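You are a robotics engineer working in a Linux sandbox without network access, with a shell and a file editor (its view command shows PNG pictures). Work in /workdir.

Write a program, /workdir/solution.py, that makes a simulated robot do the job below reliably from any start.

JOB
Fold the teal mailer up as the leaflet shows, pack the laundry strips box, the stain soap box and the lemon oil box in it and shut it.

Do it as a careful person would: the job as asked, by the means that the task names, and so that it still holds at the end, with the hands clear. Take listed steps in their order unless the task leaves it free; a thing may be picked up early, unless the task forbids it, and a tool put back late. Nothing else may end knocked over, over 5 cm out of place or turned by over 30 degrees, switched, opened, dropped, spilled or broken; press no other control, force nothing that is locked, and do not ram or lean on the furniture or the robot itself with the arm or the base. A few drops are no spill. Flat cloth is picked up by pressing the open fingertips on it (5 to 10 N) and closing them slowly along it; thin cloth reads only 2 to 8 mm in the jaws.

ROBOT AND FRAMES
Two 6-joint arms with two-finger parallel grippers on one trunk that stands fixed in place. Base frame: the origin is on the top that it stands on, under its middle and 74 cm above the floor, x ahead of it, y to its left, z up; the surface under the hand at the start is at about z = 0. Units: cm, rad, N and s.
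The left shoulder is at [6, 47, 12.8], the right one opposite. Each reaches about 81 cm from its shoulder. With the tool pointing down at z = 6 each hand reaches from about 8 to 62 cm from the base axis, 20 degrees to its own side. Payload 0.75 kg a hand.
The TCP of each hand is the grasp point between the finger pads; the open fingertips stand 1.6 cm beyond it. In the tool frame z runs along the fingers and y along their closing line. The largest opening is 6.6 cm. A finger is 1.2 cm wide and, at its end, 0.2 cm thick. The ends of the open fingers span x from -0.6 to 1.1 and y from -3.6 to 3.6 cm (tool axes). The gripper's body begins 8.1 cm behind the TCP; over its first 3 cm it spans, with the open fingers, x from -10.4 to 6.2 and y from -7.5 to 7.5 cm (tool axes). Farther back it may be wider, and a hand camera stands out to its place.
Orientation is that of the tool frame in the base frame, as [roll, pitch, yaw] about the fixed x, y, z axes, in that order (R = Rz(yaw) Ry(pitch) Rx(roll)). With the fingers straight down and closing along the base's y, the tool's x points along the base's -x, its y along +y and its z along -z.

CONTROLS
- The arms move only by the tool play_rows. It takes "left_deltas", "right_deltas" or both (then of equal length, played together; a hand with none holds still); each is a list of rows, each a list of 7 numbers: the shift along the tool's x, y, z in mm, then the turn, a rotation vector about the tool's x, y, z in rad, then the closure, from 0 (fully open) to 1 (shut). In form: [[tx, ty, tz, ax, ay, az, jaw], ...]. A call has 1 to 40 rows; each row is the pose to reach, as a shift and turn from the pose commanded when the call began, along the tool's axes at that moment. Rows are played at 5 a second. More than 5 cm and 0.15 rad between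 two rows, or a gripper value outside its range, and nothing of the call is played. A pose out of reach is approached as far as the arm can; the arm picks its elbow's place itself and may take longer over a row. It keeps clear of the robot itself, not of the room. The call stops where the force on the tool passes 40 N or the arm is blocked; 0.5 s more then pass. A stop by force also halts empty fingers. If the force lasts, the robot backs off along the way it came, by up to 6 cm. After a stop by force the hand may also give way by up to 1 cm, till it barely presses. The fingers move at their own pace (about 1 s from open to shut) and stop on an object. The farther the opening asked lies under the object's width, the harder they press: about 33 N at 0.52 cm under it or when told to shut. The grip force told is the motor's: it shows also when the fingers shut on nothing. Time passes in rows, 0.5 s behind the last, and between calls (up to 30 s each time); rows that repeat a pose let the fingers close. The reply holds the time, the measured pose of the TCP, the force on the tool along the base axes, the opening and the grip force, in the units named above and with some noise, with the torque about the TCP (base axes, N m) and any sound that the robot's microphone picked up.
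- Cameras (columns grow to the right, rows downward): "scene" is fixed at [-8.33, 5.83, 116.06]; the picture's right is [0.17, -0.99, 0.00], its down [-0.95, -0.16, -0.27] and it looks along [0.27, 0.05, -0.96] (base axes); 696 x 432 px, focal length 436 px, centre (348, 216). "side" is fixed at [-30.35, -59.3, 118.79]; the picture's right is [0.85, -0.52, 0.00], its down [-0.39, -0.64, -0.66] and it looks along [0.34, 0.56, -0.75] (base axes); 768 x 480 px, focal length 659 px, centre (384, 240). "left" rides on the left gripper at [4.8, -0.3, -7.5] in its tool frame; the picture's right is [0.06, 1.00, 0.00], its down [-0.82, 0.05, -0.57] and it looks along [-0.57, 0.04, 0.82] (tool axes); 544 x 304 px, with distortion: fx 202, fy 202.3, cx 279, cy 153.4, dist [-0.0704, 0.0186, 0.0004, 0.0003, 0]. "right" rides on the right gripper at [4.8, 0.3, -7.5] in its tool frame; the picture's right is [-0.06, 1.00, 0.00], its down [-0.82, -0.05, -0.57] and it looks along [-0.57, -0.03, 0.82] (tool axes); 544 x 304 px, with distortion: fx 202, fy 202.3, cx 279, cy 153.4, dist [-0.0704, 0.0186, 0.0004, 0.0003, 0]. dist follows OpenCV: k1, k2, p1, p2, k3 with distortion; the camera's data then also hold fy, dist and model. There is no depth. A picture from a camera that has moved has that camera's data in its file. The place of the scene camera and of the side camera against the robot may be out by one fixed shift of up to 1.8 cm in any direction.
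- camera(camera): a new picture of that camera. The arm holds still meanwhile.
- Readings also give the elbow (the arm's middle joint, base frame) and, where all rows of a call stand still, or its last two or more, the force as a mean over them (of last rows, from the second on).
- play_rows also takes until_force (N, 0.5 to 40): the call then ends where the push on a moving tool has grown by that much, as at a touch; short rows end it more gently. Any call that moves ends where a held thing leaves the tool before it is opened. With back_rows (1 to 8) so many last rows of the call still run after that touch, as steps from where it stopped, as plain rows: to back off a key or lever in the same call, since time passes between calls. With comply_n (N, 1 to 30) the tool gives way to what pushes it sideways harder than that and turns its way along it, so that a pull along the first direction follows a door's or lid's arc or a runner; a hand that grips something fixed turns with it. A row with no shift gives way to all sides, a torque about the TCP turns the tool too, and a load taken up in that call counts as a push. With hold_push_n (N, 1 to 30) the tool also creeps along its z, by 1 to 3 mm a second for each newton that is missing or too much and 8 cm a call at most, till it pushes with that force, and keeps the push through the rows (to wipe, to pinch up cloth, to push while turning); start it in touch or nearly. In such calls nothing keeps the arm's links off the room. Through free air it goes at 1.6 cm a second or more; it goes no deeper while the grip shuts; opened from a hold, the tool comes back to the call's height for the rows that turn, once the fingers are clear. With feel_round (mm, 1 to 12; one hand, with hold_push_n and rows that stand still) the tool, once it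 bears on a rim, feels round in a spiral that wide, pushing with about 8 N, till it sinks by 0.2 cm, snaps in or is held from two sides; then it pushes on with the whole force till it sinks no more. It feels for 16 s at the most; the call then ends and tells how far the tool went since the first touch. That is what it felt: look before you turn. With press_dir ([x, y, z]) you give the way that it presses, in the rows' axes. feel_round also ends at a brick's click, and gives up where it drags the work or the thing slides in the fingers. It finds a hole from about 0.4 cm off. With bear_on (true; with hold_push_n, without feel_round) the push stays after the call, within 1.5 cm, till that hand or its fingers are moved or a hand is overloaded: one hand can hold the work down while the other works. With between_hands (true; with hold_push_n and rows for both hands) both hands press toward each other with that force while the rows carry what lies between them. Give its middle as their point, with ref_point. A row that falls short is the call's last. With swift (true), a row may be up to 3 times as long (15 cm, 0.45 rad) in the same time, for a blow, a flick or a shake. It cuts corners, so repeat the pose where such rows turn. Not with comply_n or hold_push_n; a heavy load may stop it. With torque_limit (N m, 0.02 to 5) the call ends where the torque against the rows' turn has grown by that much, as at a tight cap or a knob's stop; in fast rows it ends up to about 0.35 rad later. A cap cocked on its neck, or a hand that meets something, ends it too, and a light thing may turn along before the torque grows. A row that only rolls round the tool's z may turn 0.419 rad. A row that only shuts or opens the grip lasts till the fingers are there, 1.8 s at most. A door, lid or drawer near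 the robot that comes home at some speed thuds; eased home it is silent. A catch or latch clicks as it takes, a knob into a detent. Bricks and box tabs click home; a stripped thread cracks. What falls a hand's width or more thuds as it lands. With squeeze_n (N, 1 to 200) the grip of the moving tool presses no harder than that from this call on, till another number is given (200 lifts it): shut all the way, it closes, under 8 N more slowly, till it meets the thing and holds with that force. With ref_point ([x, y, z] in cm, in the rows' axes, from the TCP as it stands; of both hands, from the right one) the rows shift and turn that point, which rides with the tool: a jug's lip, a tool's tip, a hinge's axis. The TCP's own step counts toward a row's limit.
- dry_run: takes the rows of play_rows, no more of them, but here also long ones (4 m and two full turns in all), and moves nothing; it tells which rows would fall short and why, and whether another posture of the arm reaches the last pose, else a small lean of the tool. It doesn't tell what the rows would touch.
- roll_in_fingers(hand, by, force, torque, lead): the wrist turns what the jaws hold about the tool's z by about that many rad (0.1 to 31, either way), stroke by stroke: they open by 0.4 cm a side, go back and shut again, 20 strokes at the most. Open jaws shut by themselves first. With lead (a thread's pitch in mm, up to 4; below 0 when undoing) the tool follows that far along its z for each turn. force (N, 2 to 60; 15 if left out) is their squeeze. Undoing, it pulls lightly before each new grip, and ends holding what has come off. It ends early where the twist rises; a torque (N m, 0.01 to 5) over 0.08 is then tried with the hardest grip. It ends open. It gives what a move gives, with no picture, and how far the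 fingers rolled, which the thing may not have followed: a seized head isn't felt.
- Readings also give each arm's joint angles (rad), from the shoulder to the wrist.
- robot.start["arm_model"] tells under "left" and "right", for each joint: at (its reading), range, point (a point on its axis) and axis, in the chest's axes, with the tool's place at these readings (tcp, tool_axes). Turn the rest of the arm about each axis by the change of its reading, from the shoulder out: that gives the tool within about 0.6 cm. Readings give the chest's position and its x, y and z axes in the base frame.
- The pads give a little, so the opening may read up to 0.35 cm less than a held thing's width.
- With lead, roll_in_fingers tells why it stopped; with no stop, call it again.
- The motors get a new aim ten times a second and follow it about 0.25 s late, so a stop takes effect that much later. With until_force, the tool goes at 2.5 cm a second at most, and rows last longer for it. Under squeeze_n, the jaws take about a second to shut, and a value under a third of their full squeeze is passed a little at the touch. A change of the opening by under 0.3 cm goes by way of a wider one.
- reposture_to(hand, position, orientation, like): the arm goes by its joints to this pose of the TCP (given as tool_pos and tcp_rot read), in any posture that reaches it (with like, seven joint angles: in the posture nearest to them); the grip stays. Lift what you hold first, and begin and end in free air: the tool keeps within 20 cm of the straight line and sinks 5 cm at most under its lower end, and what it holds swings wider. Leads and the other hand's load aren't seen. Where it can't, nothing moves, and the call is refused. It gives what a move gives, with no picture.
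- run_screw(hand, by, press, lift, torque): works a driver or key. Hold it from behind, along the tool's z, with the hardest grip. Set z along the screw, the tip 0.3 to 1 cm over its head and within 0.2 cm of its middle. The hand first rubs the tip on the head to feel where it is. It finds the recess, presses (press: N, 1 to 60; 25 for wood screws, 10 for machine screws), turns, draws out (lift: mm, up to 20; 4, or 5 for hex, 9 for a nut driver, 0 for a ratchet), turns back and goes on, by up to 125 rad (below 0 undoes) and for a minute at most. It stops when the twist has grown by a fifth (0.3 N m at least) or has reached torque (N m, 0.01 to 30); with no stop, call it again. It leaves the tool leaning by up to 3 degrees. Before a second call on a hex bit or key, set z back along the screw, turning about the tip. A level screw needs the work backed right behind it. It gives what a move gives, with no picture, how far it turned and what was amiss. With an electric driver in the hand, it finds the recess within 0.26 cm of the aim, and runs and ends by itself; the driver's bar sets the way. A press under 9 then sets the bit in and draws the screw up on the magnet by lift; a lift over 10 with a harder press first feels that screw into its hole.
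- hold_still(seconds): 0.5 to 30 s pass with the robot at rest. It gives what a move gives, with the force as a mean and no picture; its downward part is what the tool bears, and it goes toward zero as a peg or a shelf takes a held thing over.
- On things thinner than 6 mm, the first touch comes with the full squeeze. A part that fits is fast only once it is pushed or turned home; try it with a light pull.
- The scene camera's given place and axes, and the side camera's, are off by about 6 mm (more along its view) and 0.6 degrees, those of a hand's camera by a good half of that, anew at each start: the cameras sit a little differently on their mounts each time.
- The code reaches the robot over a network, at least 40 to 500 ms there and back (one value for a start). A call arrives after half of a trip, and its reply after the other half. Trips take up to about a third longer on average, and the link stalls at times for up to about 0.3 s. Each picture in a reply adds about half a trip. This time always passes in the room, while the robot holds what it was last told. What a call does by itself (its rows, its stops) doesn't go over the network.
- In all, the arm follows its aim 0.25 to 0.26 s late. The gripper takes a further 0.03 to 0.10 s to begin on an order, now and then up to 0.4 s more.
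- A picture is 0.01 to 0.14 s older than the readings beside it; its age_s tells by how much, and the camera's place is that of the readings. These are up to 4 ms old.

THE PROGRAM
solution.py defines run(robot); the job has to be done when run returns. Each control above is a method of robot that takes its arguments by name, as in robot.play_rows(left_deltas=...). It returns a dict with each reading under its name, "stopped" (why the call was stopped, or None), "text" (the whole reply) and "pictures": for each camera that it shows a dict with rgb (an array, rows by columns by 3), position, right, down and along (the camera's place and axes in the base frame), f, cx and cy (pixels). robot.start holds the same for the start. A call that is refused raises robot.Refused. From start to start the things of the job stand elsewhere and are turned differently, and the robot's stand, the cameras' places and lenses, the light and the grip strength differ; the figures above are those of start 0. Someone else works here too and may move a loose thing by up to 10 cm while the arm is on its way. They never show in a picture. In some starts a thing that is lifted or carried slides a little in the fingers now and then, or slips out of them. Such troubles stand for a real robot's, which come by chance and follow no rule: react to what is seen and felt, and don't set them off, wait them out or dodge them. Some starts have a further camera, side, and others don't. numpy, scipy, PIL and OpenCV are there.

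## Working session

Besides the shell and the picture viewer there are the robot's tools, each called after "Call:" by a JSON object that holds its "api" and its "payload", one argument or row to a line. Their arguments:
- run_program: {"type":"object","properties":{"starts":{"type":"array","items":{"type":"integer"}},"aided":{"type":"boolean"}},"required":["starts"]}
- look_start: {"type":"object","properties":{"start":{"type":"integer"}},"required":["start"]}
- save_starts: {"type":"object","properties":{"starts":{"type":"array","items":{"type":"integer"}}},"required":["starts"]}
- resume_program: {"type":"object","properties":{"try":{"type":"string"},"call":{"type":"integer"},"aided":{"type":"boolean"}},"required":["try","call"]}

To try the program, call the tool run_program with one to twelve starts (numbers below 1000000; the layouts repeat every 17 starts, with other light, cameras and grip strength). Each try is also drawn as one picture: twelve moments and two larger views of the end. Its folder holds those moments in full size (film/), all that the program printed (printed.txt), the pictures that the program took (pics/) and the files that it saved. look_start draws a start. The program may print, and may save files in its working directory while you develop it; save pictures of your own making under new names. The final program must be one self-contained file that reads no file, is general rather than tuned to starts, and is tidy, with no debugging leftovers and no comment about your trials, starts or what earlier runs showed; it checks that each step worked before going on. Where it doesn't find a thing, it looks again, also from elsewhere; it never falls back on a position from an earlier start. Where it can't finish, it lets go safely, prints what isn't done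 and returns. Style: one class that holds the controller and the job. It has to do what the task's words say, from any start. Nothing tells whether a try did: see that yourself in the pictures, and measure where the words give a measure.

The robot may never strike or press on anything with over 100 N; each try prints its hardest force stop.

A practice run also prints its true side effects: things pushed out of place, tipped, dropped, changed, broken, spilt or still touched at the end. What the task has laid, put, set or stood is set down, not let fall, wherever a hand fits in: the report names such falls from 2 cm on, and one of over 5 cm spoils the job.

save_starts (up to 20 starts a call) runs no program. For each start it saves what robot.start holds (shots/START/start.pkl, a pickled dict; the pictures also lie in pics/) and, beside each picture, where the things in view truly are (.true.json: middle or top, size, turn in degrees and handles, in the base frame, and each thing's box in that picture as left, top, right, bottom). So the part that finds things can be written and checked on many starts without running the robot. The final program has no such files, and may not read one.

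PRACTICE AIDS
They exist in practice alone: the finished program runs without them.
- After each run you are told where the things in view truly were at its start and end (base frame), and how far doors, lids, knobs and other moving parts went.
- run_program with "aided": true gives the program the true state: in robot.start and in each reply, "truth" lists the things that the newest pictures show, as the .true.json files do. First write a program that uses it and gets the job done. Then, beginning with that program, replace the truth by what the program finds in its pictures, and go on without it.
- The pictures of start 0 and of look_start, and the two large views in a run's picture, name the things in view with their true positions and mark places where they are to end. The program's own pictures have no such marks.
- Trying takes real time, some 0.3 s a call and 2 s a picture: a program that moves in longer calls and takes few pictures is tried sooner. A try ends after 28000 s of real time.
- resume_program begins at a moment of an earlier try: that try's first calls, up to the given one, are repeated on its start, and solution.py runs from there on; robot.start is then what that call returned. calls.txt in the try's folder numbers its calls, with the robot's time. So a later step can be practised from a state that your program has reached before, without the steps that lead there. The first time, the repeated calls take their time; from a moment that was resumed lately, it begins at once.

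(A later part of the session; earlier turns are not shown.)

```bash
cd /workdir; cat src/a_base.py src/b_arms.py
```

```text
"""Folds the teal mailer as its leaflet shows, packs the three boxes in it and shuts it.

Lengths are in cm and angles in degrees. The mailer's own frame starts at the middle of its base,
with u to its right, v toward the lid and z up; its place on the table is (x, y, yaw). A pose is
(point between the fingertips, tool rotation, jaw opening), and a path is a list of poses.
"""
import re
from collections import namedtuple
from functools import partial
from itertools import product

import cv2
import numpy as np
from scipy import ndimage
from scipy.spatial import cKDTree
from scipy.spatial.distance import cdist
from scipy.spatial.transform import Rotation

U, V, UP = np.eye(3)


# ---------------------------------------------------------------------------------------- geometry

def vec(*values):
    return np.array(values, float)


def sin(angle):
    return np.sin(np.radians(angle))


def cos(angle):
    return np.cos(np.radians(angle))


def atan2(y, x):
    return np.degrees(np.arctan2(y, x))


def wrap(angle):
    return (angle + 180) % 360 - 180


def length(vectors):
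    return np.linalg.norm(vectors, axis=-1)


def unit(vectors):
    return vectors / (length(vectors)[..., None] + 1e-12)


def dot(first, second):
    return (first * second).sum(-1)


def apply(rotation, vectors):
    return (rotation @ vectors[..., None])[..., 0]


def turn(axis, angle):
    """Rotation matrices about a unit axis, for one angle or an array of them."""
    skew, angle = np.cross(np.eye(3), axis), np.asarray(angle, float)[..., None, None]
    return np.eye(3) + sin(angle) * skew + (1 - cos(angle)) * (skew @ skew)


def slope(azimuth, elevation):
    """Unit vector toward the given azimuth and elevation."""
    return vec(cos(azimuth) * cos(elevation), sin(azimuth) * cos(elevation), sin(elevation))


def tool(fingers, x):
    """Tool rotation with z along `fingers` and the camera's side as near to `x` as can be."""
    z = unit(fingers)
    x = unit(x - z * (x @ z))
    return np.column_stack([x, np.cross(z, x), z])


def moved(pose, by=(0, 0, 0), back=0, opening=None):
    """The pose shifted, drawn back along the fingers, or with another opening."""
    return pose[0] + by - pose[1][:, 2] * back, pose[1], pose[2] if opening is None else opening


def swung(pose, pivot, axis, angle):
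    rotation = turn(axis, angle)
    return pivot + rotation @ (pose[0] - pivot), rotation @ pose[1], pose[2]


def dense(path, step=2.0, step_turn=5.0):
    """Points, rotations and openings along a path, at most the given steps apart."""
    rows = [path[0]]
    for (p0, r0, w0), (p1, r1, w1) in zip(path, path[1:]):
        change = Rotation.from_matrix(r0.T @ r1).as_rotvec(degrees=True)
        count = max(1, int(np.ceil(max(length(p1 - p0) / step, length(change) / step_turn) - 1e-6)))
        rows += [(p0 + (p1 - p0) * t, r0 @ turn(unit(change), length(change) * t), w0 + (w1 - w0) * t)
                 for t in np.arange(1, count + 1) / count]
    return tuple(np.array(column, float) for column in zip(*rows))


def placed(points, place):
    """Points (n, 3) of the mailer's frame in the base frame, for one place or an array of them."""
    return points @ np.swapaxes(turn(UP, place[..., 2]), -1, -2) + (place * (1, 1, 0))[..., None, :]


# ---------------------------------------------------------------------------------------- the arms

HANDS = ('left', 'right')
OTHER = {'left': 'right', 'right': 'left'}
SHOULDER = {'left': vec(6, 47, 12.8), 'right': vec(6, -47, 12.8)}
JOINT_SIGN = {'left': vec(-1, 1, 1, -1, 1, -1), 'right': np.ones(6)}
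UPPER_ARM, FOREARM, WRIST_TO_TIP, TCP_TO_TIP, ELBOW_OFFSET = 30.585, 30.0, 21.6, 1.6, 11.23
JOINT_LOW = vec(-172, -100, 30, -171, -102, -171)
JOINT_HIGH = vec(172, 67, 158, 171, 123, 171)
WIDE = 6.6
CAMERA_AT = vec(4.8, 0, -9.1)
SIGHT = vec(-sin(20), 0, cos(20))

# How far a joint stays behind its command, in degrees: by friction, and per N m of weight or push.
FRICTION = vec(.14, .11, .13, .2, .29, .17)
FRICTION_PER_WEIGHT = vec(0, .10, .11, .2, 0, .3)
SAG_PER_WEIGHT = vec(0, .15, .14, .57, .48, .72)
GIVE_PER_PUSH = vec(.19, .19, .19, .57, .57, .72)

# Spheres (x, y, z from the fingertips, radius) round one finger and round the rest of the hand.
FINGER = vec((0, .1, -.4, .5), (0, .5, -1.8, .8), (0, .7, -3.3, 1.1), (0, 1, -5, 1.4), (0, 1.2, -7, 1.7))
BODY = vec((-9, 0, -13.4, 3), (-5, 0, -14.1, 1.8), (5.4, 0, -9.8, 1.2), (-1, 0, -13.1, 3.3),
           (-1, 0, -17.6, 3.3), (0, 0, -21.6, 3.6),
           *((x, y, -10.2, 1.4) for x in (-.8, 1.8) for y in (-6.6, -4.6, -2.6, 2.6, 4.6, 6.6)))
HAND_RADII = np.r_[np.repeat(FINGER[:, 3], 2), BODY[:, 3]]
ARM_RADII = np.r_[HAND_RADII, np.full(5, 3.8)]

# Spread of the errors that are measured anew at each start: for each arm its joint offsets and its
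# camera's shift and turn, then the shift and turn of the scene camera.
ERROR_SPREAD = np.r_[np.tile((1.5, 1, 1, 2, 2.5, 2, .3, .3, .6, .4, .4, .4), 2), 1.2, 1.2, 1.5, .7, .7, .7]
ERRORS_OF = {'left': slice(0, 12), 'right': slice(12, 24), 'scene': slice(24, 30)}


def forward(hand, joints):
    """Fingertip point, tool rotation, and a point on and the direction of each joint's axis."""
    q = np.moveaxis(joints, -1, 0)
    plane = turn(UP, q[0])
    fore = plane @ turn(V, q[1] + q[2])
    roll = fore @ turn(UP, q[3])
    rotation = roll @ turn(V, q[4]) @ turn(UP, q[5])
    elbow = SHOULDER[hand] + UPPER_ARM * (plane @ turn(V, q[1] + ELBOW_OFFSET))[..., 2]
    wrist = elbow + FOREARM * fore[..., 2]
    shoulder = np.broadcast_to(SHOULDER[hand], elbow.shape)
    pivots = np.stack([shoulder, shoulder, elbow, wrist, wrist, wrist], -2)
    axes = np.stack([plane[..., 2], plane[..., 1], plane[..., 1], fore[..., 2], roll[..., 1],
                     rotation[..., 2]], -2)
    return wrist + WRIST_TO_TIP * rotation[..., 2], rotation, pivots, axes


def inverse(hand, points, rotations):
    """Joint angles (2, ..., n, 6) along paths of n poses for both wrist postures, and their slack.

    The slack is the distance in degrees from the nearest joint limit or awkward posture.
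    """
    wrist = points - WRIST_TO_TIP * rotations[..., 2] - SHOULDER[hand]
    radius = length(wrist[..., :2])
    stretch = (dot(wrist, wrist) - UPPER_ARM ** 2 - FOREARM ** 2) / (2 * UPPER_ARM * FOREARM)
    bend = np.degrees(np.arccos(np.clip(stretch, -1, 1)))
    lean = atan2(radius, wrist[..., 2]) - atan2(FOREARM * sin(bend), UPPER_ARM + FOREARM * cos(bend))
    heading = atan2(wrist[..., 1], wrist[..., 0])
    rest = turn(V, -lean - bend) @ turn(UP, -heading) @ rotations
    pitch = np.degrees(np.arccos(np.clip(rest[..., 2, 2], -1, 1)))
    joints = np.stack([heading, lean - ELBOW_OFFSET, bend + ELBOW_OFFSET,
                       atan2(rest[..., 1, 2], rest[..., 0, 2]), pitch,
                       atan2(rest[..., 2, 1], -rest[..., 2, 0])], -1)
    flipped = wrap(joints * (1, 1, 1, 1, -1, 1) + (0, 0, 0, 180, 0, 180))
    joints = np.unwrap(np.stack([joints, flipped]), period=360, axis=-2)
    slack = np.minimum(joints - JOINT_LOW, JOINT_HIGH - joints).min(-1)
    awkward = np.minimum(np.minimum(pitch - 14, 2 * (radius - 17)), 200 * (1 - stretch))
    return joints, np.minimum(slack, awkward)


def hand_spheres(points, rotations, openings):
    """Centres of the spheres of HAND_RADII, from the fingertips back."""
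    mirror = np.tile(vec((1, 1, 1), (1, -1, 1)), (len(FINGER), 1))
    half = np.asarray(openings, float)[..., None, None] / 2
    fingers = (np.repeat(FINGER[:, :3], 2, axis=0) + half * V) * mirror
    back = np.swapaxes(rotations, -1, -2)
    return points[..., None, :] + np.concatenate([fingers @ back, BODY[:, :3] @ back], -2)


def arm_spheres(hand, joints, opening):
    """Centres of the spheres of ARM_RADII: the hand's, then the forearm's."""
    tip, rotation, pivots, _ = forward(hand, joints)
    elbow, wrist = pivots[..., 2:3, :], pivots[..., 3:4, :]
    forearm = wrist + (elbow - wrist) * np.linspace(.2, 1, 5)[:, None]
    return np.concatenate([hand_spheres(tip, rotation, opening), forearm], -2)


def gap_between(first, second, radii):
    """Least gap between two stacks of sphere centres that have the same radii."""
    gaps = cdist(first.reshape(-1, 3), second.reshape(-1, 3)).reshape(-1, len(radii), second.size // 3)
    return (gaps - radii[:, None] - np.resize(radii, second.size // 3)).min()


# -------------------------------------------------------------------------------------- the mailer

MID = 0.15                       # half the card's thickness
HALF_U, HALF_V = 10.33, 6.4      # half the base
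WALL, WALL_TOP, INNER_WALL, FRONT_WALL = 7.09, 0.67, 6.7, 6.9
LID_HINGE, TUCK_HINGE, WING_HINGE, EAR_HINGE = 13.5, 25.97, 9.2, 10.0
SIDES = (1, -1)                  # right, left


def blank_panels():
    """Each panel of the flat blank: its parent, a point on its hinge, the hinge's axis, its outline."""
    def both(half):
        return half + [(-u, v) for u, v in half[::-1]]

    def mirrored(outline, across, along=1):
        return [(across * u, along * v) for u, v in outline][::across * along]

    ear = [(10, 6.75), (15.4, 6.75), (15.75, 7.1), (15.75, 11.7), (13.45, 12.95), (10, 13.2)]
    wing = [(9.2, 13.9), (10.6, 14.35), (11.45, 14.8), (12.7, 15.8), (13.8, 17.1), (14.7, 18.4),
            (15.2, 19.2), (15.2, 23.2), (9.2, 25.3)]
    panels = {
        'base': (None, (0, 0), U, both([(10.33, -6.4), (10.33, 6.4)])),
        'front': ('base', (0, -HALF_V), -U,
                  both([(.01, -12.3), (.7, -12.6), (1, -13.3), (10, -13.3), (10, -6.4)])),
        'back': ('base', (0, HALF_V), U, both([(10, 6.4), (10, 13.5)])),
        'lid': ('back', (0, LID_HINGE), U, both([(9.2, 13.5), (9.2, 25.97)])),
        'tuck': ('lid', (0, TUCK_HINGE), U,
                 both([(8.65, 25.97), (8.65, 30.4), (8.4, 31.4), (7.7, 32.1), (6.65, 32.4)])),
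    }
    for side in SIDES:
        for name, parent, hinge, outline in (
                ('outer', 'base', 10.33, [(10.33, -6.45), (17.42, -6.45), (17.42, 6.45), (10.33, 6.45)]),
                ('top', ('outer', side), 17.42, [(17.42, -6.1), (18.09, -6.1), (18.09, 6.1), (17.42, 6.1)]),
                ('inner', ('top', side), 18.09, [(18.09, -6.05), (24.8, -5.75), (24.8, 5.75), (18.09, 6.05)]),
                ('front ear', 'front', EAR_HINGE, mirrored(ear, 1, -1)),
                ('back ear', 'back', EAR_HINGE, ear),
                ('wing', 'lid', WING_HINGE, wing)):
            panels[name, side] = (parent, (side * hinge, 0), -side * V, mirrored(outline, side))
    return {name: (parent, vec(*pivot, MID), axis, np.c_[outline, np.full(len(outline), MID)])
            for name, (parent, pivot, axis, outline) in panels.items()}


PANELS = blank_panels()
NAMES = list(PANELS)
HINGES = NAMES[1:]
PANEL_MAP = np.full((700, 700), -1, np.int32)
for _number, _panel in enumerate(PANELS.values()):
    cv2.fillPoly(PANEL_MAP, [np.int32((_panel[3][:, :2] + 35) * 160 - 8)], _number, shift=4)


def panel_at(points):
    """Number of the panel that covers each point of the flat blank, or -1."""
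    cells = np.clip((points[..., :2] + 35) * 10, 0, 699).astype(int)
    return PANEL_MAP[cells[..., 1], cells[..., 0]]


def blank_samples():
    """Points along all edges with their outward normals and panels, and points all over the faces."""
    edges = []
    for number, (_, _, _, outline) in enumerate(PANELS.values()):
        for start, end in zip(outline, np.roll(outline, -1, axis=0)):
            count = max(1, int(length(end - start) / .8))
            normal = np.cross(unit(end - start), UP)
            edges += [(start + (end - start) * (k + .5) / count, normal, number) for k in range(count)]
    faces = vec(*product(np.arange(-24.5, 25, 1.4), np.arange(-12.7, 33, 1.4), [MID]))
    return *(np.array(column) for column in zip(*edges)), faces[panel_at(faces) >= 0]


EDGE, EDGE_NORMAL, EDGE_PANEL, FACE = blank_samples()
EDGE_IS_CUT = panel_at(EDGE + .17 * EDGE_NORMAL) < 0
FACE_PANEL = panel_at(FACE)
CARD, CARD_PANEL = np.r_[EDGE, FACE], np.r_[EDGE_PANEL, FACE_PANEL]


def panel_frames(angles):
    """Rotation and shift of each panel from the flat blank to the mailer with these hinge angles."""
    frames = {'base': (np.eye(3), np.zeros(3))}
    for name in HINGES:
        parent, pivot, axis, _ = PANELS[name]
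        (rotation, shift), fold = frames[parent], turn(axis, angles[name])
        frames[name] = rotation @ fold, shift + rotation @ (pivot - fold @ pivot)
    return tuple(np.array(column) for column in zip(*frames.values()))


def folded(frames, points, panels):
    return apply(frames[0][panels], points) + frames[1][panels]


def card_distance(frames, eye, points):
    """How far from the eye the ray to each point first meets the card; infinite where it doesn't."""
    rotations, shifts = frames
    eyes = apply(np.swapaxes(rotations, 1, 2), eye - shifts)[:, None]
    rays = unit(points - eye) @ rotations
    distance = (MID - eyes[..., 2]) / (rays[..., 2] + 1e-9)
    met = panel_at(eyes + rays * distance[..., None]) == np.arange(len(NAMES))[:, None]
    return np.where(met & (distance > 0), distance, np.inf).min(0)


# A wall is worked in the upright plane across its hinge, in (inward, up) coordinates.

def along(angle):
    """Direction of a wall that is raised by this angle."""
    return vec(-cos(angle), sin(angle))


def outside(angle):
    """Normal of the outer face of a wall that is raised by this angle."""
    return vec(-sin(angle), -cos(angle))


def on_wall(angle, radius, offset=0.):
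    return vec(0, MID) + radius * along(angle) + offset * outside(angle)


def on_inner_wall(outer, top, rolled, radius):
    """Point on the inner side wall, which is `rolled` against the outer one by way of the wall top."""
    return on_wall(outer, WALL) + WALL_TOP * along(outer + top) + radius * along(outer + rolled)


def section(origin, inward, flip):
    """Maker of poses in the plane across a hinge; `flip` tells which way the camera faces."""
    axis = np.cross(UP, inward)

    def pose(point, elevation, opening=0., finger=0, slant=0):
        """`point` lies between the fingers, or at the tip of the outer (1) or inner (-1) one."""
        point = point - finger * outside(elevation) * opening / 2
        rotation = turn(axis, elevation - 90) @ tool(axis * sin(slant) - UP * cos(slant), flip * axis)
        return origin + inward * point[0] + UP * point[1], rotation, opening
    return pose


# ------------------------------------------------------------------------ the boxes and the room

# Size of each box, where its middle goes across the mailer, and how it leans as it is set down.
BOXES = {'laundry strips': (vec(10, 5.4, 1.6), 5.2, 14),
         'stain soap': (vec(7.8, 4.8, 1.7), -5.5, -14),
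         'lemon oil': (vec(8.2, 3.6, 1.7), -0.3, 0)}
BOX_V = 0.5
BOARD_TOP = 0.9

CELL, ROOM_CORNER, ROOM_CELLS = 1.25, vec(-65, -80, 0), (116, 129, 34)
FEET = vec((0, 0, 5.5), (6, 47, 10), (6, -47, 10))      # x, y and radius of what the robot stands on

# One way for a hand to do its part of a step, in the mailer's frame.
Way = namedtuple('Way', 'hand stages poses spheres margin dislike')


class MailerJob:
    """Controller and job.

    A step that is interrupted or doesn't take is let go of, looked at and tried again
    (InterruptedError); one that can't be done ends the job (RuntimeError).
    """

    def __init__(self, robot):
        self.robot, self.reading = robot, robot.start
        self.random = np.random.default_rng(0)
        self.errors = np.zeros(len(ERROR_SPREAD))
        self.certainty = np.diag(ERROR_SPREAD ** -2.)
        self.aim = {hand: self.joints(hand) for hand in HANDS}
        self.opening = {hand: self.width(hand) for hand in HANDS}
        self.last_way = {hand: np.zeros(6) for hand in HANDS}
        self.sent = {}               # TCP pose last commanded
        self.watching = {}           # place of the mailer that a parked hand looks at
        self.engaged = []            # hands that are at or in the work
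        self.clicked = False
        self.place = np.zeros(3)
        self.angle = dict.fromkeys(HINGES, 0.)
        self.latched = []            # sides whose wall is finished
        self.boxes = {}              # name: x, y, yaw, height of the top
        self.packed = {}             # name: u, v, yaw in the mailer
        self.survey_views = []
        self.scene_eye = None
        self.room = None             # distance from everything else on the table
        self.stations = None         # places of the mailer to choose from
        self.ahead = 1               # whether the table lies ahead of the robot or behind it
        self.hand_at = None          # the hand on each side of the mailer

    # ------------------------------------------------------------------------------- moving an arm

    def call(self, control, **arguments):
        self.reading = getattr(self.robot, control)(**arguments)
        self.clicked |= 'click' in str(self.reading.get('heard'))
        short = any('out of reach' in key for key in self.reading)
        return self.reading.get('stopped') or ('a pose was out of reach' if short else None)

    def width(self, hand):
        return self.reading[hand + '_grip_width']

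    def offsets(self, hand):
        return self.errors[ERRORS_OF[hand]][:6]

    def joints(self, hand):
        """The arm's true joint angles."""
        read = np.degrees(np.delete(self.reading[hand + '_joint angles'], 2))
        return read * JOINT_SIGN[hand] + self.offsets(hand)

    def pose(self, hand):
        """The pose that the hand was last sent to."""
        return *forward(hand, self.aim[hand])[:2], self.opening[hand]

    def command(self, hand, joints, push=0):
        """TCP poses to send so that the soft arm truly passes these joint angles, pushing down."""
        tip, rotation, pivots, axes = forward(hand, joints)

        def torque(point, force):
            return dot(axes, np.cross(point[:, None] - pivots, -UP)) * force / 100

        weight = (torque(pivots[:, 1:3].mean(1), 7.8) * (1, 1, 0, 0, 0, 0)
                  + torque(pivots[:, 2:4].mean(1), 6.9) * (1, 1, 1, 0, 0, 0)
                  + torque(tip + rotation @ vec(-.8, 0, -13.6), 8.8))
        ways = []
        for row in joints:
            self.last_way[hand] = np.clip(self.last_way[hand] + (row - self.aim[hand]) / .17, -1, 1)
            self.aim[hand] = row
            ways.append(self.last_way[hand])
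        tip, rotation, _, _ = forward(hand, (
            joints - self.offsets(hand) - SAG_PER_WEIGHT * weight + GIVE_PER_PUSH * torque(tip, push)
            + ways * (FRICTION + FRICTION_PER_WEIGHT * abs(weight))))
        return tip - TCP_TO_TIP * rotation[..., 2], rotation

    def reposture(self, hand, joints, splits=2):
        """Moves straight in joint space, in halves where the robot won't do it at once."""
        start = self.aim[hand]
        (point,), (rotation,) = self.command(hand, joints[None])
        try:
            stopped = self.call('reposture_to', hand=hand, position=point.tolist(),
                                orientation=Rotation.from_matrix(rotation).as_euler('xyz').tolist(),
                                like=np.insert(np.radians(joints * JOINT_SIGN[hand]), 2, 0).tolist())
        except self.robot.Refused as refusal:
            self.aim[hand] = start
            if not splits:
                raise InterruptedError(str(refusal)) from refusal
            half = (start + joints) / 2
            half[4] = np.copysign(max(abs(half[4]), 18), half[4])
            self.reposture(hand, half, splits - 1)
            self.reposture(hand, joints, splits - 1)
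            return
        self.sent[hand] = point, rotation
        if stopped:
            self.aim[hand] = self.joints(hand)
            raise InterruptedError(stopped)

    def follow(self, hand, path, push=0, step=1.5, fragile=False):
        """Runs a path of the base frame, pressing down with `push` newtons where it touches.

        Card that slips from the fingers is no reason to stop, unless the load is `fragile`.
        """
        self.watching.pop(hand, None)
        points, rotations, openings = (part[1:] for part in dense([self.pose(hand)] + path, step, 4.5))
        joints = min(inverse(hand, points, rotations)[0], key=lambda way: length(way[0] - self.aim[hand]))
        commands = zip(*self.command(hand, joints, push), np.c_[openings, np.arange(len(joints))])
        commands = dense([(*self.sent[hand], vec(self.opening[hand], 0)), *commands], 4.5, 8)
        for first in range(1, len(commands[0]), 40):
            (origin, axes), (shifts, turns, jaws) = self.sent[hand], (part[first:first + 40] for part in commands)
            deltas = np.c_[(shifts - origin) @ axes * 10, Rotation.from_matrix(axes.T @ turns).as_rotvec(),
                           np.clip(1 - jaws[:, 0] / WIDE, 0, 1)]
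            stopped = self.call('play_rows', **{hand + '_deltas': deltas.tolist()})
            self.sent[hand], self.opening[hand] = (shifts[-1], turns[-1]), jaws[-1, 0]
            if stopped:
                row = re.search(r'row (\d+)', stopped)
                self.opening[hand], reached = jaws[min(int(row.group(1)), len(jaws)) - 1 if row else -1]
                if fragile or 'left the tool' not in stopped or OTHER[hand] + ' hand' in stopped:
                    raise InterruptedError(stopped)
                self.reposture(hand, self.joints(hand))
                self.follow(hand, list(zip(points, rotations, openings))[int(reached):], push, step)
                return

    def work(self, hand, path, **manner):
        """Runs a path of the mailer's frame."""
        self.follow(hand, self.on_table(path), **manner)

    def on_table(self, path, place=None):
        place = self.place if place is None else place
        return [(placed(point[None], place)[0], turn(UP, place[2]) @ rotation, opening)
                for point, rotation, opening in path]

    def unplaced(self, points):
        """Points of the base frame in the mailer's frame."""
        return (points - self.place * (1, 1, 0)) @ turn(UP, self.place[2])

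    def jaws(self, hand, opening, squeeze=200):
        row = [0.] * 6 + [float(np.clip(1 - opening / WIDE, 0, 1))]
        stopped = self.call('play_rows', **{hand + '_deltas': [row, row]}, squeeze_n=squeeze)
        self.opening[hand] = min(opening, WIDE)
        if stopped and 'left the tool' not in stopped:
            raise InterruptedError(stopped)
        if stopped:
            self.reposture(hand, self.aim[hand])

    def withdraw(self, hand, distance=8):
        """Stops pressing, lets go of whatever is in the jaws and draws the fingers out."""
        if self.width(hand) > self.opening[hand] + .1:
            self.follow(hand, [self.pose(hand)])
            self.jaws(hand, self.width(hand) + 3)
        pose = moved(self.pose(hand), .5 * UP)
        self.follow(hand, [pose, moved(pose, back=distance)], step=2.5)
        self.engaged.remove(hand)

    def let_go(self):
        """After a mishap: takes the hands out from wherever they have got to."""
        for hand in self.engaged[::-1]:
            for _ in range(3):
                try:
                    self.reposture(hand, self.joints(hand))
                    self.withdraw(hand)
                    break
                except InterruptedError as snag:
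                    print(f'The {hand} hand met something on its way out: {snag}')
        self.engaged = []
        self.watching = {}

    # ------------------------------------------------------------------------- keeping out of harm

    def card(self, angles=None, without=()):
        """Points all over the mailer in its own frame, optionally with other hinge angles."""
        points = folded(panel_frames({**self.angle, **(angles or {})}), CARD, CARD_PANEL)
        return points[~np.isin(CARD_PANEL, [NAMES.index(name) for name in without])]

    def room_at(self, points):
        cells = np.clip(np.rint((points - ROOM_CORNER) / CELL).astype(int), 0, np.subtract(ROOM_CELLS, 1))
        return self.room[cells[..., 0], cells[..., 1], cells[..., 2]]

    def clearance(self, hand, opening, coming=()):
        """Function that tells how far the arm at given joint angles stays from all it could hit.

        `coming` holds the other arm's spheres at poses that it is about to take.
        """
        card = cKDTree(placed(self.card(), self.place))
        other = np.concatenate([arm_spheres(OTHER[hand], self.aim[OTHER[hand]], self.opening[OTHER[hand]]),
                                *coming[::len(coming) // 14 + 1]])

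        def gap(joints):
            centres = arm_spheres(hand, joints, opening)
            apart = (cdist(centres.reshape(-1, 3), other) - np.resize(ARM_RADII, len(other))).min(-1)
            apart = apart.reshape(centres.shape[:-1]) - 1
            room = self.room_at(centres)
            room[..., -3:] = np.inf                      # the elbow is always over the arm's own foot
            nearest = np.minimum.reduce([card.query(centres)[0] - .3, apart, room, centres[..., 2] - 1])
            return (nearest - ARM_RADII).min(-1)
        return gap

    def transit(self, hand, goal, opening=None, margin=2.5):
        """Takes the arm through free air to the given joint angles."""
        start, opening = self.aim[hand], self.opening[hand] if opening is None else opening
        gap = self.clearance(hand, max(opening, self.opening[hand], self.width(hand)))

        def safety(way):
            joints = np.concatenate([np.linspace(a, b, int(abs(b - a).max() / 5) + 8)
                                     for a, b in zip(way, way[1:])])
            gaps, travel = gap(joints), np.r_[0, np.cumsum(length(np.diff(forward(hand, joints)[0], axis=0)))]
            from_ends = np.minimum(gaps[0] + .25 * travel, gaps[-1] + .25 * (travel[-1] - travel)) - .4
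            return (gaps - np.minimum(from_ends, margin)).min()

        def detour(point, spread):
            via = point + spread * (self.random.normal(0, (12, 10, 12, 12, 12, 20)) - (0, 14, 0, 0, 0, 0))
            via[4] = np.copysign(max(abs(via[4]), 18), via[4])
            return np.clip(via, JOINT_LOW + 5, JOINT_HIGH - 5)

        best = safety([start, goal]), [start, goal]
        for spread in np.linspace(.4, 2, 150):
            if best[0] >= 0:
                break
            shares = ([.5], [.15], [.85], [0, 1], [.1, .5, .9])[self.random.integers(5)]
            way = [start, *(detour(start + (goal - start) * share, spread) for share in shares), goal]
            if inverse(hand, *forward(hand, np.array(way[1:-1]))[:2])[1].max(0).min() > -5:
                best = max(best, (safety(way), way), key=lambda option: option[0])
        self.watching.pop(hand, None)
        for joints in best[1][1:]:
            self.reposture(hand, joints)
        if abs(opening - self.opening[hand]) > .05:
            self.jaws(hand, opening)
        return best[0]

    def posture(self, hand, path):
        """Joint angles along a path of the base frame, in the better wrist posture, and their slack."""
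        joints, slack = inverse(hand, *dense(path)[:2])
        slack = slack.min(-1)
        better = np.argmax(np.minimum(slack, 15) - .005 * length(joints[:, 0] - self.aim[hand]))
        return joints[better], slack[better]

    def approach(self, hand, path):
        """Brings the hand to the first pose of a path, in a posture from which it can run it all."""
        self.transit(hand, self.posture(hand, path)[0][0], path[0][2])
```

```bash
cd /workdir; cat src/c_eyes.py
```

```text
    # ------------------------------------------------------------------------------------ pictures

    def shoot(self, camera):
        """A new picture, with the layers that the searches read."""
        picture = self.robot.camera(camera=camera)['pictures'][camera]
        red, green, blue = cv2.split(cv2.GaussianBlur(picture['rgb'].astype(np.float32), (0, 0), .6))
        cyan = (green + blue) / 2 - red
        teal = (cyan - 1.5 * np.maximum(blue - green - 6, 0)) / (green + 12)
        hue = np.log(np.dstack([red + 4, blue + 4]) / (green[..., None] + 4))
        warm = (abs(hue - (.06, -.22)).max(-1) < .13) & (green > 50)
        light = np.median(green[warm]) if warm.any() else 140
        not_robot = (green > .6 * light) | ((teal < -.08) & (green > 35))
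        view = {'camera': camera, 'picture': picture, 'teal': teal, 'cyan': cyan, 'hue': hue, 'warm': warm,
                'light': green / light, 'open': not_robot.astype(np.float32),
                'evidence': np.where(teal > .22, .6, -1. * not_robot),
                'read': self.joints(camera) - self.offsets(camera) if camera in HANDS else None}
        view['stand'] = self.camera_stand(view, self.errors)
        return view

    @staticmethod
    def camera_stand(view, errors):
        """True position and axes of a view's camera, given the robot's errors."""
        picture, camera = view['picture'], view['camera']
        eye, axes = vec(*picture['position']), np.column_stack([picture[k] for k in ('right', 'down', 'along')])
        error = errors[ERRORS_OF[camera]]
        twist = turn(unit(error[-3:]), length(error[-3:]))
        if camera == 'scene':
            return eye + error[:3], twist @ axes
        (read_tip, tip), (read, rotation), _, _ = forward(camera, view['read'] + np.outer((0, 1), error[:6]))
        return tip + rotation @ ((eye - read_tip) @ read + error[6:9]), rotation @ twist @ read.T @ axes

    @staticmethod
    def pixels(view, points, stand=None):
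        """Column and row at which points of the base frame show; far off the picture if they don't."""
        picture, (eye, axes) = view['picture'], stand or view['stand']
        x, y, depth = np.moveaxis((points - eye) @ axes, -1, 0)
        x, y = x / np.maximum(depth, .1), y / np.maximum(depth, .1)
        k1, k2, p1, p2, _ = picture.get('dist', np.zeros(5))
        square = np.minimum(x * x + y * y, 4)
        scale = 1 + k1 * square + k2 * square ** 2
        column = picture['f'] * (x * scale + 2 * p1 * x * y + p2 * (square + 2 * x * x))
        row = picture.get('fy', picture['f']) * (y * scale + 2 * p2 * x * y + p1 * (square + 2 * y * y))
        pixels = np.stack([column + picture['cx'] - .5, row + picture['cy'] - .5], -1)
        return np.where(((depth > 1) & (square < 4))[..., None], pixels, -999.)

    @staticmethod
    def sample(layer, pixels, order=1):
        """Values of a picture's layer; 0 off the picture."""
        return ndimage.map_coordinates(layer, [pixels[..., 1], pixels[..., 0]], order=order, output=float)

    # ------------------------------------------------------------------ finding the mailer in them

    def locate(self, views, span, span_yaw, unsure=()):
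        """Coarse search round the present place; tells which share of the model then lies on teal."""
        loose = []
        for name in HINGES:
            if name in unsure or PANELS[name][0] in loose:
                loose.append(name)
        points = self.random.permutation(self.card(without=loose))

        def evidence(places, count):
            return np.concatenate([self.sample(view['evidence'], self.pixels(view, placed(points[:count], places)), 0)
                                   for view in views], -1)

        shifts = np.arange(-span, span + 1, 2)
        places = self.place + vec(*product(shifts, shifts, np.arange(-span_yaw, span_yaw + 1, 6)))
        for count, keep, step in ((80, 150, 1), (200, 12, .5), (400, 3, .25), (400, 1, 0)):
            scores = np.concatenate([evidence(part, count).mean(-1)
                                     for part in np.array_split(places, len(places) // 4000 + 1)])
            scores -= .02 * np.tanh(length((places - self.place) * (1, 1, .3)) / 3)
            best = places[np.argsort(-scores)[:keep]]
            places = (best[:, None] + step * vec(*product((-1, 0, 1), (-1, 0, 1), (-3, 0, 3)))).reshape(-1, 3)
        self.place = best[0]
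        seen = evidence(self.place, 400)
        return (seen > 0).sum() / max((seen != 0).sum(), 120)

    def expected_edges(self, view, frames):
        """Edges of the model that this view should show.

        They are steps from teal to the background, or lines: brown cut edges with teal behind them.
        Gives their points on the flat blank, panels, which are lines, pixels and outward directions.
        """
        eye = self.unplaced(view['stand'][0])
        points, rotations = folded(frames, EDGE, EDGE_PANEL), frames[0][EDGE_PANEL]
        outward, sight = apply(rotations, EDGE_NORMAL), unit(points - eye)
        facing, tangent = dot(sight, rotations[..., 2]), np.cross(outward, rotations[..., 2])
        across = unit(np.cross(tangent, sight))
        across *= np.where(dot(across, outward) < 0, -1, 1)[:, None]
        probes = np.r_[points - .5 * outward, points + .55 * across, points + across]
        inner, *beyond = card_distance(frames, eye, probes).reshape(3, -1)
        visible = inner > length(points - .5 * outward - eye) - .2
        step = visible & np.isinf(beyond).all(0) & (abs(facing) > .2)
        line = (visible & EDGE_IS_CUT & (dot(sight, outward) < -.4) & np.isfinite(beyond).all(0)
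                & (np.min(beyond, 0) > length(points - eye) + 1))
        chosen = step | line
        flat = (EDGE - np.outer(step * np.sign(facing) * MID, UP))[chosen]
        points = folded(frames, flat, EDGE_PANEL[chosen])
        pixel, onward, aside = self.pixels(view, placed(
            points + .05 * np.stack([0 * points, tangent[chosen], across[chosen]]), self.place))
        normal = unit((onward - pixel)[:, ::-1] * (1, -1))
        normal *= np.sign(dot(normal, aside - pixel))[:, None]
        return flat, EDGE_PANEL[chosen], line[chosen], pixel, normal

    def support(self, views, angles):
        """How well the views bear out the edges of a mailer with these hinge angles."""
        frames, total = panel_frames({**self.angle, **angles}), 0
        for view in views:
            _, _, line, pixel, normal = self.expected_edges(view, frames)
            profile = pixel + vec(-2.5, -1, 0, 1, 2.5)[:, None, None] * normal
            teal, clear = self.sample(view['teal'], profile), self.sample(view['open'], profile)
            dip = 2 * (np.minimum(teal[0], teal[4]) - teal[1:4].min(0))
            drop = (teal[0] - teal[4]) * clear[4]
            on_card = teal[0] > .22
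            hidden = np.where(on_card, (teal[4] < .22) & (clear[4] < .5), clear[0] < .5)
            total += np.where(on_card, np.clip(np.where(line, dip, drop), 0, .35) - .08, -.3)[~hidden].sum()
        return total

    def match_edges(self, view, frames, reach):
        """The expected edges that are found within `reach` cm, with where they truly are."""
        flat, panels, line, pixel, normal = self.expected_edges(view, frames)
        scale = view['picture']['f'] / length(placed(folded(frames, flat, panels), self.place) - view['stand'][0])
        limit = np.clip(reach * scale, 2, 30)[:, None]
        offsets = np.arange(-3, 2 * limit.max(initial=2) + 3.6, .5) - np.ceil(limit.max(initial=2))
        profile = pixel[:, None] + offsets[:, None] * normal[:, None]
        teal, cyan, clear = (np.lib.stride_tricks.sliding_window_view(self.sample(view[layer], profile), 13, 1)
                             for layer in ('teal', 'cyan', 'open'))
        middle = offsets[6:-6]
        drop = (teal[..., 5] - teal[..., 7]) * (teal[..., 12] < .12) * (clear[..., 12] > .9)
        dip = (np.minimum(teal[..., 0], teal[..., 12]) - teal[..., 6]) * (teal[..., 12] > .28)
        strength = np.where(line[:, None], dip - .03, drop) * (teal[..., 0] > .28) * (abs(middle) <= limit)
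        rows, best = np.arange(len(flat)), np.argmax(strength * (1 - .4 * abs(middle) / limit), 1)
        teal, cyan = teal[rows, best], cyan[rows, best]
        share = np.clip((cyan - cyan[:, 12:]) / np.maximum(cyan[:, :1] - cyan[:, 12:], 1), 0, 1)
        depth = np.maximum(np.minimum(teal[:, :1], teal[:, 12:]) - teal, 1e-6)
        fine = np.where(line, depth @ np.linspace(-3, 3, 13) / depth.sum(1), .5 * share[:, 1:12].sum(1) - 2.75)
        found = strength[rows, best] > .04
        matches = (flat, panels, pixel + (middle[best] + fine)[:, None] * normal,
                   normal / np.hypot(.6, .1 * scale)[:, None])
        return [part[found] for part in matches]

    def fit(self, views, reaches=(1.2, .7, .5), learn=False, loose=True):
        """Fits the model's edges to the views: its place and hinges, or its place and the robot's errors."""
        state = prior = np.r_[self.place, self.errors if learn else list(self.angle.values())]
        firmness = np.diag(np.r_[.05, .05, .005, np.full(len(state) - 3, 5. ** -2 if loose else 1e4)])
        if learn:
            firmness[3:, 3:] = self.certainty

        def misfit(values):
            frames = panel_frames(self.angle if learn else dict(zip(HINGES, values[3:])))
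            return np.concatenate([
                dot(self.pixels(view, placed(folded(frames, flat, panels), values[:3]),
                                self.camera_stand(view, values[3:]) if learn else None) - pixel, normal)
                for view, (flat, panels, pixel, normal) in zip(views, matches)])

        for reach in reaches:
            matches = [self.match_edges(view, panel_frames(self.angle), reach) for view in views]
            start, base = state, misfit(state)
            slopes = np.column_stack([(misfit(state + nudge) - base) / .01 for nudge in .01 * np.eye(len(state))])
            slopes[abs(slopes).max(1) > 500] = 0
            for _ in range(8):
                residual = base + slopes @ (state - start)
                weighted = slopes.T / 6 / (1 + (residual / max(1, 1.5 * reach)) ** 2)
                information = weighted @ slopes + firmness
                state = state - np.linalg.solve(information, weighted @ residual + firmness @ (state - prior))
            self.place = state[:3]
            if learn:
                self.errors = state[3:]
                for view in views:
                    view['stand'] = self.camera_stand(view, self.errors)
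            else:
                self.angle = dict(zip(HINGES, state[3:]))
        if learn:
            self.certainty = np.linalg.inv(np.linalg.inv(information)[3:, 3:])
        return len(residual), np.median(abs(residual)) if len(residual) else np.inf

    def track(self, views, unsure=()):
        """Updates the model. `unsure` holds lists of options for the hinges that may have moved."""
        names = {name for options in unsure for name in options[0]}
        before = self.place
        if self.locate(views, 4, 12, names) < .85:
            self.place = before
            if self.locate(views, 16, 66, names) < .6:
                raise InterruptedError('the mailer is not to be seen')
        for _ in range(2 if unsure else 0):
            for options in unsure:
                self.angle.update(max(options, key=lambda angles: self.support(views, angles)))
            self.fit(views, (1.2, .7))
        self.fit(views)

    @staticmethod
    def between(hinge, low, high):
        """Options for one hinge, in steps that move its far edge by a few pixels."""
        return [{hinge: angle} for angle in np.arange(low, high, 1.5 if hinge in ('back', 'lid') else 3.5)]

    def viewpoints(self, hand, target, distances=(34, 41), elevations=(40, 50, 62), rolls=(0, -45, 45), coming=()):
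        """Reachable, safe postures from which the hand's camera sees the target, and their settings."""
        settings = vec(*product(range(0, 360, 15), elevations, distances, rolls))
        toward = np.array([slope(azimuth, elevation) for azimuth, elevation, _, _ in settings])
        rotations = np.array([tool(-out, -UP) @ turn(UP, roll) @ tool(SIGHT, U).T
                              for out, roll in zip(toward, settings[:, 3])])
        tips = target + toward * settings[:, 2:3] - rotations @ CAMERA_AT
        joints, slack = inverse(hand, tips[:, None], rotations[:, None])
        joints, slack = joints[0, :, 0], slack[0, :, 0]
        gaps = self.clearance(hand, WIDE, coming)(joints)
        worth = np.minimum(slack / 10, gaps / 4)
        good = worth >= min(1, worth.max() - .2)
        return joints[good], settings[good]

    def park(self, hand, coming=()):
        """Puts the hand where it hides little of the mailer and sees the inside of the wall that matters."""
        if (hand in self.watching and length((self.watching[hand] - self.place) * (1, 1, .2)) < 5
                and self.clearance(hand, WIDE, coming)(self.aim[hand]) > 2):
            return
        card = placed(self.card(), self.place)
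        target = (card.mean(0) + self.place * (1, 1, 0)) / 2
        joints, settings = self.viewpoints(hand, target, coming=coming)
        azimuth, elevation, distance, roll = settings.T
        wall = 'back' if self.latched else 'front'
        eyes = self.unplaced(target + slope(azimuth, elevation).T * distance[:, None])
        facing = unit(eyes - PANELS[wall][1]) @ panel_frames(self.angle)[0][NAMES.index(wall), :, 2]
        rays = arm_spheres(hand, joints, WIDE) - self.scene_eye
        shadows = self.scene_eye - rays * self.scene_eye[2] / rays[..., 2:]
        hiding = (cKDTree(card[:, :2]).query(shadows[..., :2])[0] < ARM_RADII).mean(-1)
        cost = ((wrap(azimuth - atan2(*(SHOULDER[hand] - target)[1::-1])) / 50) ** 2 + 2 * hiding
                + 10 * np.maximum(.42 - facing, 0) + abs(elevation - 50) / 20 + distance / 20 + abs(roll) / 60)
        self.transit(hand, joints[np.argmin(cost)], WIDE)
        self.watching[hand] = self.place

    def look(self, *unsure):
        """Parks the free hands and measures the mailer."""
        for hand in HANDS:
            if hand not in self.engaged:
                self.park(hand)
        self.track([self.shoot(camera) for camera in ('scene', *HANDS)], unsure)

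    def look_again(self, *unsure):
        """Looks after a mishap, from other places too if the mailer doesn't show."""
        for attempt in range(4):
            try:
                if attempt:
                    hand = HANDS[attempt % 2]
                    self.transit(hand, self.random.choice(self.viewpoints(hand, self.place * (1, 1, 0), (45,))[0]))
                    self.track([self.shoot(camera) for camera in ('scene', *HANDS)], unsure)
                return self.look(*unsure)
            except InterruptedError as snag:
                print(f'Looking again: {snag}')
        raise RuntimeError('the mailer is lost from sight')

    def glance(self):
        """Measures the mailer from where the hands are; it must still be about where it was."""
        before = self.place
        self.track([self.shoot(camera) for camera in ('scene', *HANDS)])
        if length((self.place - before) * (1, 1, .25)) > 2.5:
            raise InterruptedError('the mailer has moved')

    # ---------------------------------------------------------------- taking stock at the beginning

    def find_blank(self):
        """Finds the flat blank, from other postures of the arms too if they hide it."""
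        for swing in (0, 25, -25):
            for hand in HANDS if swing else ():
                self.reposture(hand, self.aim[hand] + vec(swing * np.sign(SHOULDER[hand][1]), -8, 0, 0, 0, 0))
            view, guesses = self.shoot('scene'), []
            for yaw in range(-180, 180, 60):
                self.place = vec(10, 0, yaw)
                self.locate([view], 44, 30)
                guesses.append((self.fit([view], (1.5, .8), loose=False)[0], tuple(self.place)))
            matches, self.place = max(guesses)[0], vec(*max(guesses)[1])
            if matches > 80:
                return view
        raise RuntimeError('the mailer was not found')

    def calibrate(self, count, reaches):
        """Measures the errors of the arms and cameras on the flat blank, seen from many postures."""
        for _ in range(3):
            views, before = [self.shoot('scene')], (self.errors, self.certainty)
            self.locate(views, 12, 30)
            place = self.place
            for hand in HANDS:
                target = placed(vec(0, 4, 0)[None], self.place)[0]
                joints, _ = self.viewpoints(hand, target, (30, 38), (45, 60, 78), range(-180, 180, 45))
                chosen = [joints[np.argmin(length(joints - self.aim[hand]))]]
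                while len(chosen) < count:
                    chosen.append(joints[np.argmax(cdist(joints, chosen, w=(4, 2, 2, 1, 2, .3)).min(1))])
                for posture in sorted(chosen, key=lambda row: row[5]):
                    self.transit(hand, posture, WIDE, 4)
                    views.append(self.shoot(hand))
                self.park(hand)
                views += [self.shoot(hand), self.shoot('scene')]
            self.locate(views[-1:], 12, 30)
            if length((self.place - place) * (1, 1, .3)) < 1.5:
                matches, misfit = self.fit(views, reaches, learn=True)
                if matches > 400 and misfit < .8:
                    self.note_bare_table(views)
                    return
            self.errors, self.certainty = before
        raise RuntimeError('the cameras could not be calibrated on the blank')

    def table_hue(self, view):
        """The table's colour in this view."""
        ground = vec(*product(6 + self.ahead * np.arange(0, 45, 1.5), np.arange(-40, 40, 1.5), [0]))
        pixels = self.pixels(view, ground)
        columns, rows = np.rint(pixels[self.sample(view['warm'], pixels, 0) > 0]).astype(int).T
        return np.median(view['hue'][rows, columns], axis=0) if len(rows) > 20 else vec(.06, -.21)

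    def note_bare_table(self, views):
        """Keeps for each view where it shows nothing but the table and the flat blank."""
        for view in views:
            hue = cv2.GaussianBlur(view['hue'], (0, 0), 1.2)
            bare = (length(hue - self.table_hue(view)) < .055) & (view['light'] > .4)
            blank = self.pixels(view, placed(CARD, self.place))
            blank = np.int32(blank[blank[:, 0] > -990])
            if len(blank):
                over_blank = cv2.fillConvexPoly(np.zeros(bare.shape, np.uint8), cv2.convexHull(blank), 1) > 0
                bare |= ndimage.binary_dilation((view['teal'] > .22) & over_blank, iterations=4)
            self.survey_views.append((view, ndimage.binary_erosion(bare, iterations=2)))

    def map_room(self, trusted=True):
        """Carves the free space out of the room along the lines of sight to the bare table.

        An untrusted map rests on one picture; what is black in it, as the arms are, counts as low.
        """
        cells = ROOM_CORNER + CELL * np.stack(np.indices(ROOM_CELLS), -1)
        free = np.zeros(ROOM_CELLS, bool)
        for view, bare in self.survey_views:
            view['stand'] = self.camera_stand(view, self.errors)
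            pixels = self.pixels(view, cells)
            free |= self.sample(bare, pixels, 0) > 0
            if not trusted:
                black = ndimage.binary_dilation((view['light'] < .7) & ~view['warm'], iterations=4)
                free |= (self.sample(black, pixels, 0) > 0) & (cells[..., 2] > 10)
        height = ndimage.median_filter((np.cumsum(free, 2) == 0).sum(2), 3)
        low = self.ahead * (cells[..., 0, 0] - 6) < -8                   # the floor beside the table
        for box in self.boxes.values():
            low |= length(cells[..., 0, :2] - box[:2]) < 11
        solid = np.arange(ROOM_CELLS[2]) < np.where(low, np.minimum(height, 3), height)[..., None]
        solid |= length(cells[..., :2]) < 3.5
        for x, y, radius in FEET:
            solid |= (length(cells[..., :2] - (x, y)) < radius) & (cells[..., 2] < 7)
        self.room = CELL * (ndimage.distance_transform_edt(~solid) - ndimage.distance_transform_edt(solid)
                            + solid - .5)

    # --------------------------------------------------------------------------- finding the boxes

    def box_layer(self, view, name):
        """1 where the picture has the box's colour, -1 where it hasn't."""
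        red, blue = np.moveaxis(view['hue'] - self.table_hue(view), -1, 0)
        likeness = {'laundry strips': np.minimum((blue - .33) / .06, (-red - .17) / .06),
                    'lemon oil': np.minimum((-blue - .4) / .15, (view['light'] - .45) / .1),
                    'stain soap': np.minimum.reduce([(blue - red - .1) / .04, (red + .3) / .06,
                                                     (.2 - blue) / .04, (view['light'] - .75) / .15])}
        return np.clip(likeness[name], -1, 1)

    def find_box(self, name, views, centre, span, step, floors):
        """Best match of the box's top within `span` of `centre`: (x, y, yaw, top), and its score."""
        size, layers = BOXES[name][0], [self.box_layer(view, name) for view in views]
        band, half = max(.45, 2 * step), int(8 / step)
        grid = np.stack(np.meshgrid(*[np.arange(-int(span / step) - half, int(span / step) + half + 1) * step] * 2), -1)
        stamp = np.stack(np.meshgrid(*[np.arange(-half, half + 1) * step] * 2), -1)
        best = -np.inf, None
        for floor in floors:
            points = np.dstack([grid + centre[:2], np.full(grid.shape[:2], floor + size[2])])
            seen = np.float32(np.mean([self.sample(layer, self.pixels(view, points))
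                                       for view, layer in zip(views, layers)], axis=0))
            lettering = cv2.getStructuringElement(cv2.MORPH_ELLIPSE, (int(.8 / step) * 2 + 1,) * 2)
            seen = cv2.morphologyEx(seen, cv2.MORPH_CLOSE, lettering)

            def match(yaw):
                beyond = (abs(stamp @ turn(UP, yaw)[:2, :2]) - size[:2] / 2).max(-1)
                inner = np.clip(-beyond / step, 0, 1) * (.15 + np.exp(-(beyond / band) ** 2))
                outer = np.clip(beyond / step, 0, 1) * np.exp(-(beyond / band) ** 2)
                kernel = np.float32(inner / inner.sum() - outer / outer.sum()) / 2
                _, score, _, (column, row) = cv2.minMaxLoc(cv2.matchTemplate(seen, kernel, cv2.TM_CCORR))
                return score, (*points[row + half, column + half, :2], yaw, floor + size[2])

            yaw = max(map(match, range(0, 180, 6)))[1][2]
            best = max(best, *map(match, yaw + np.arange(-4, 4.1, .5)), key=lambda option: option[0])
        return vec(*best[1]), best[0]
```

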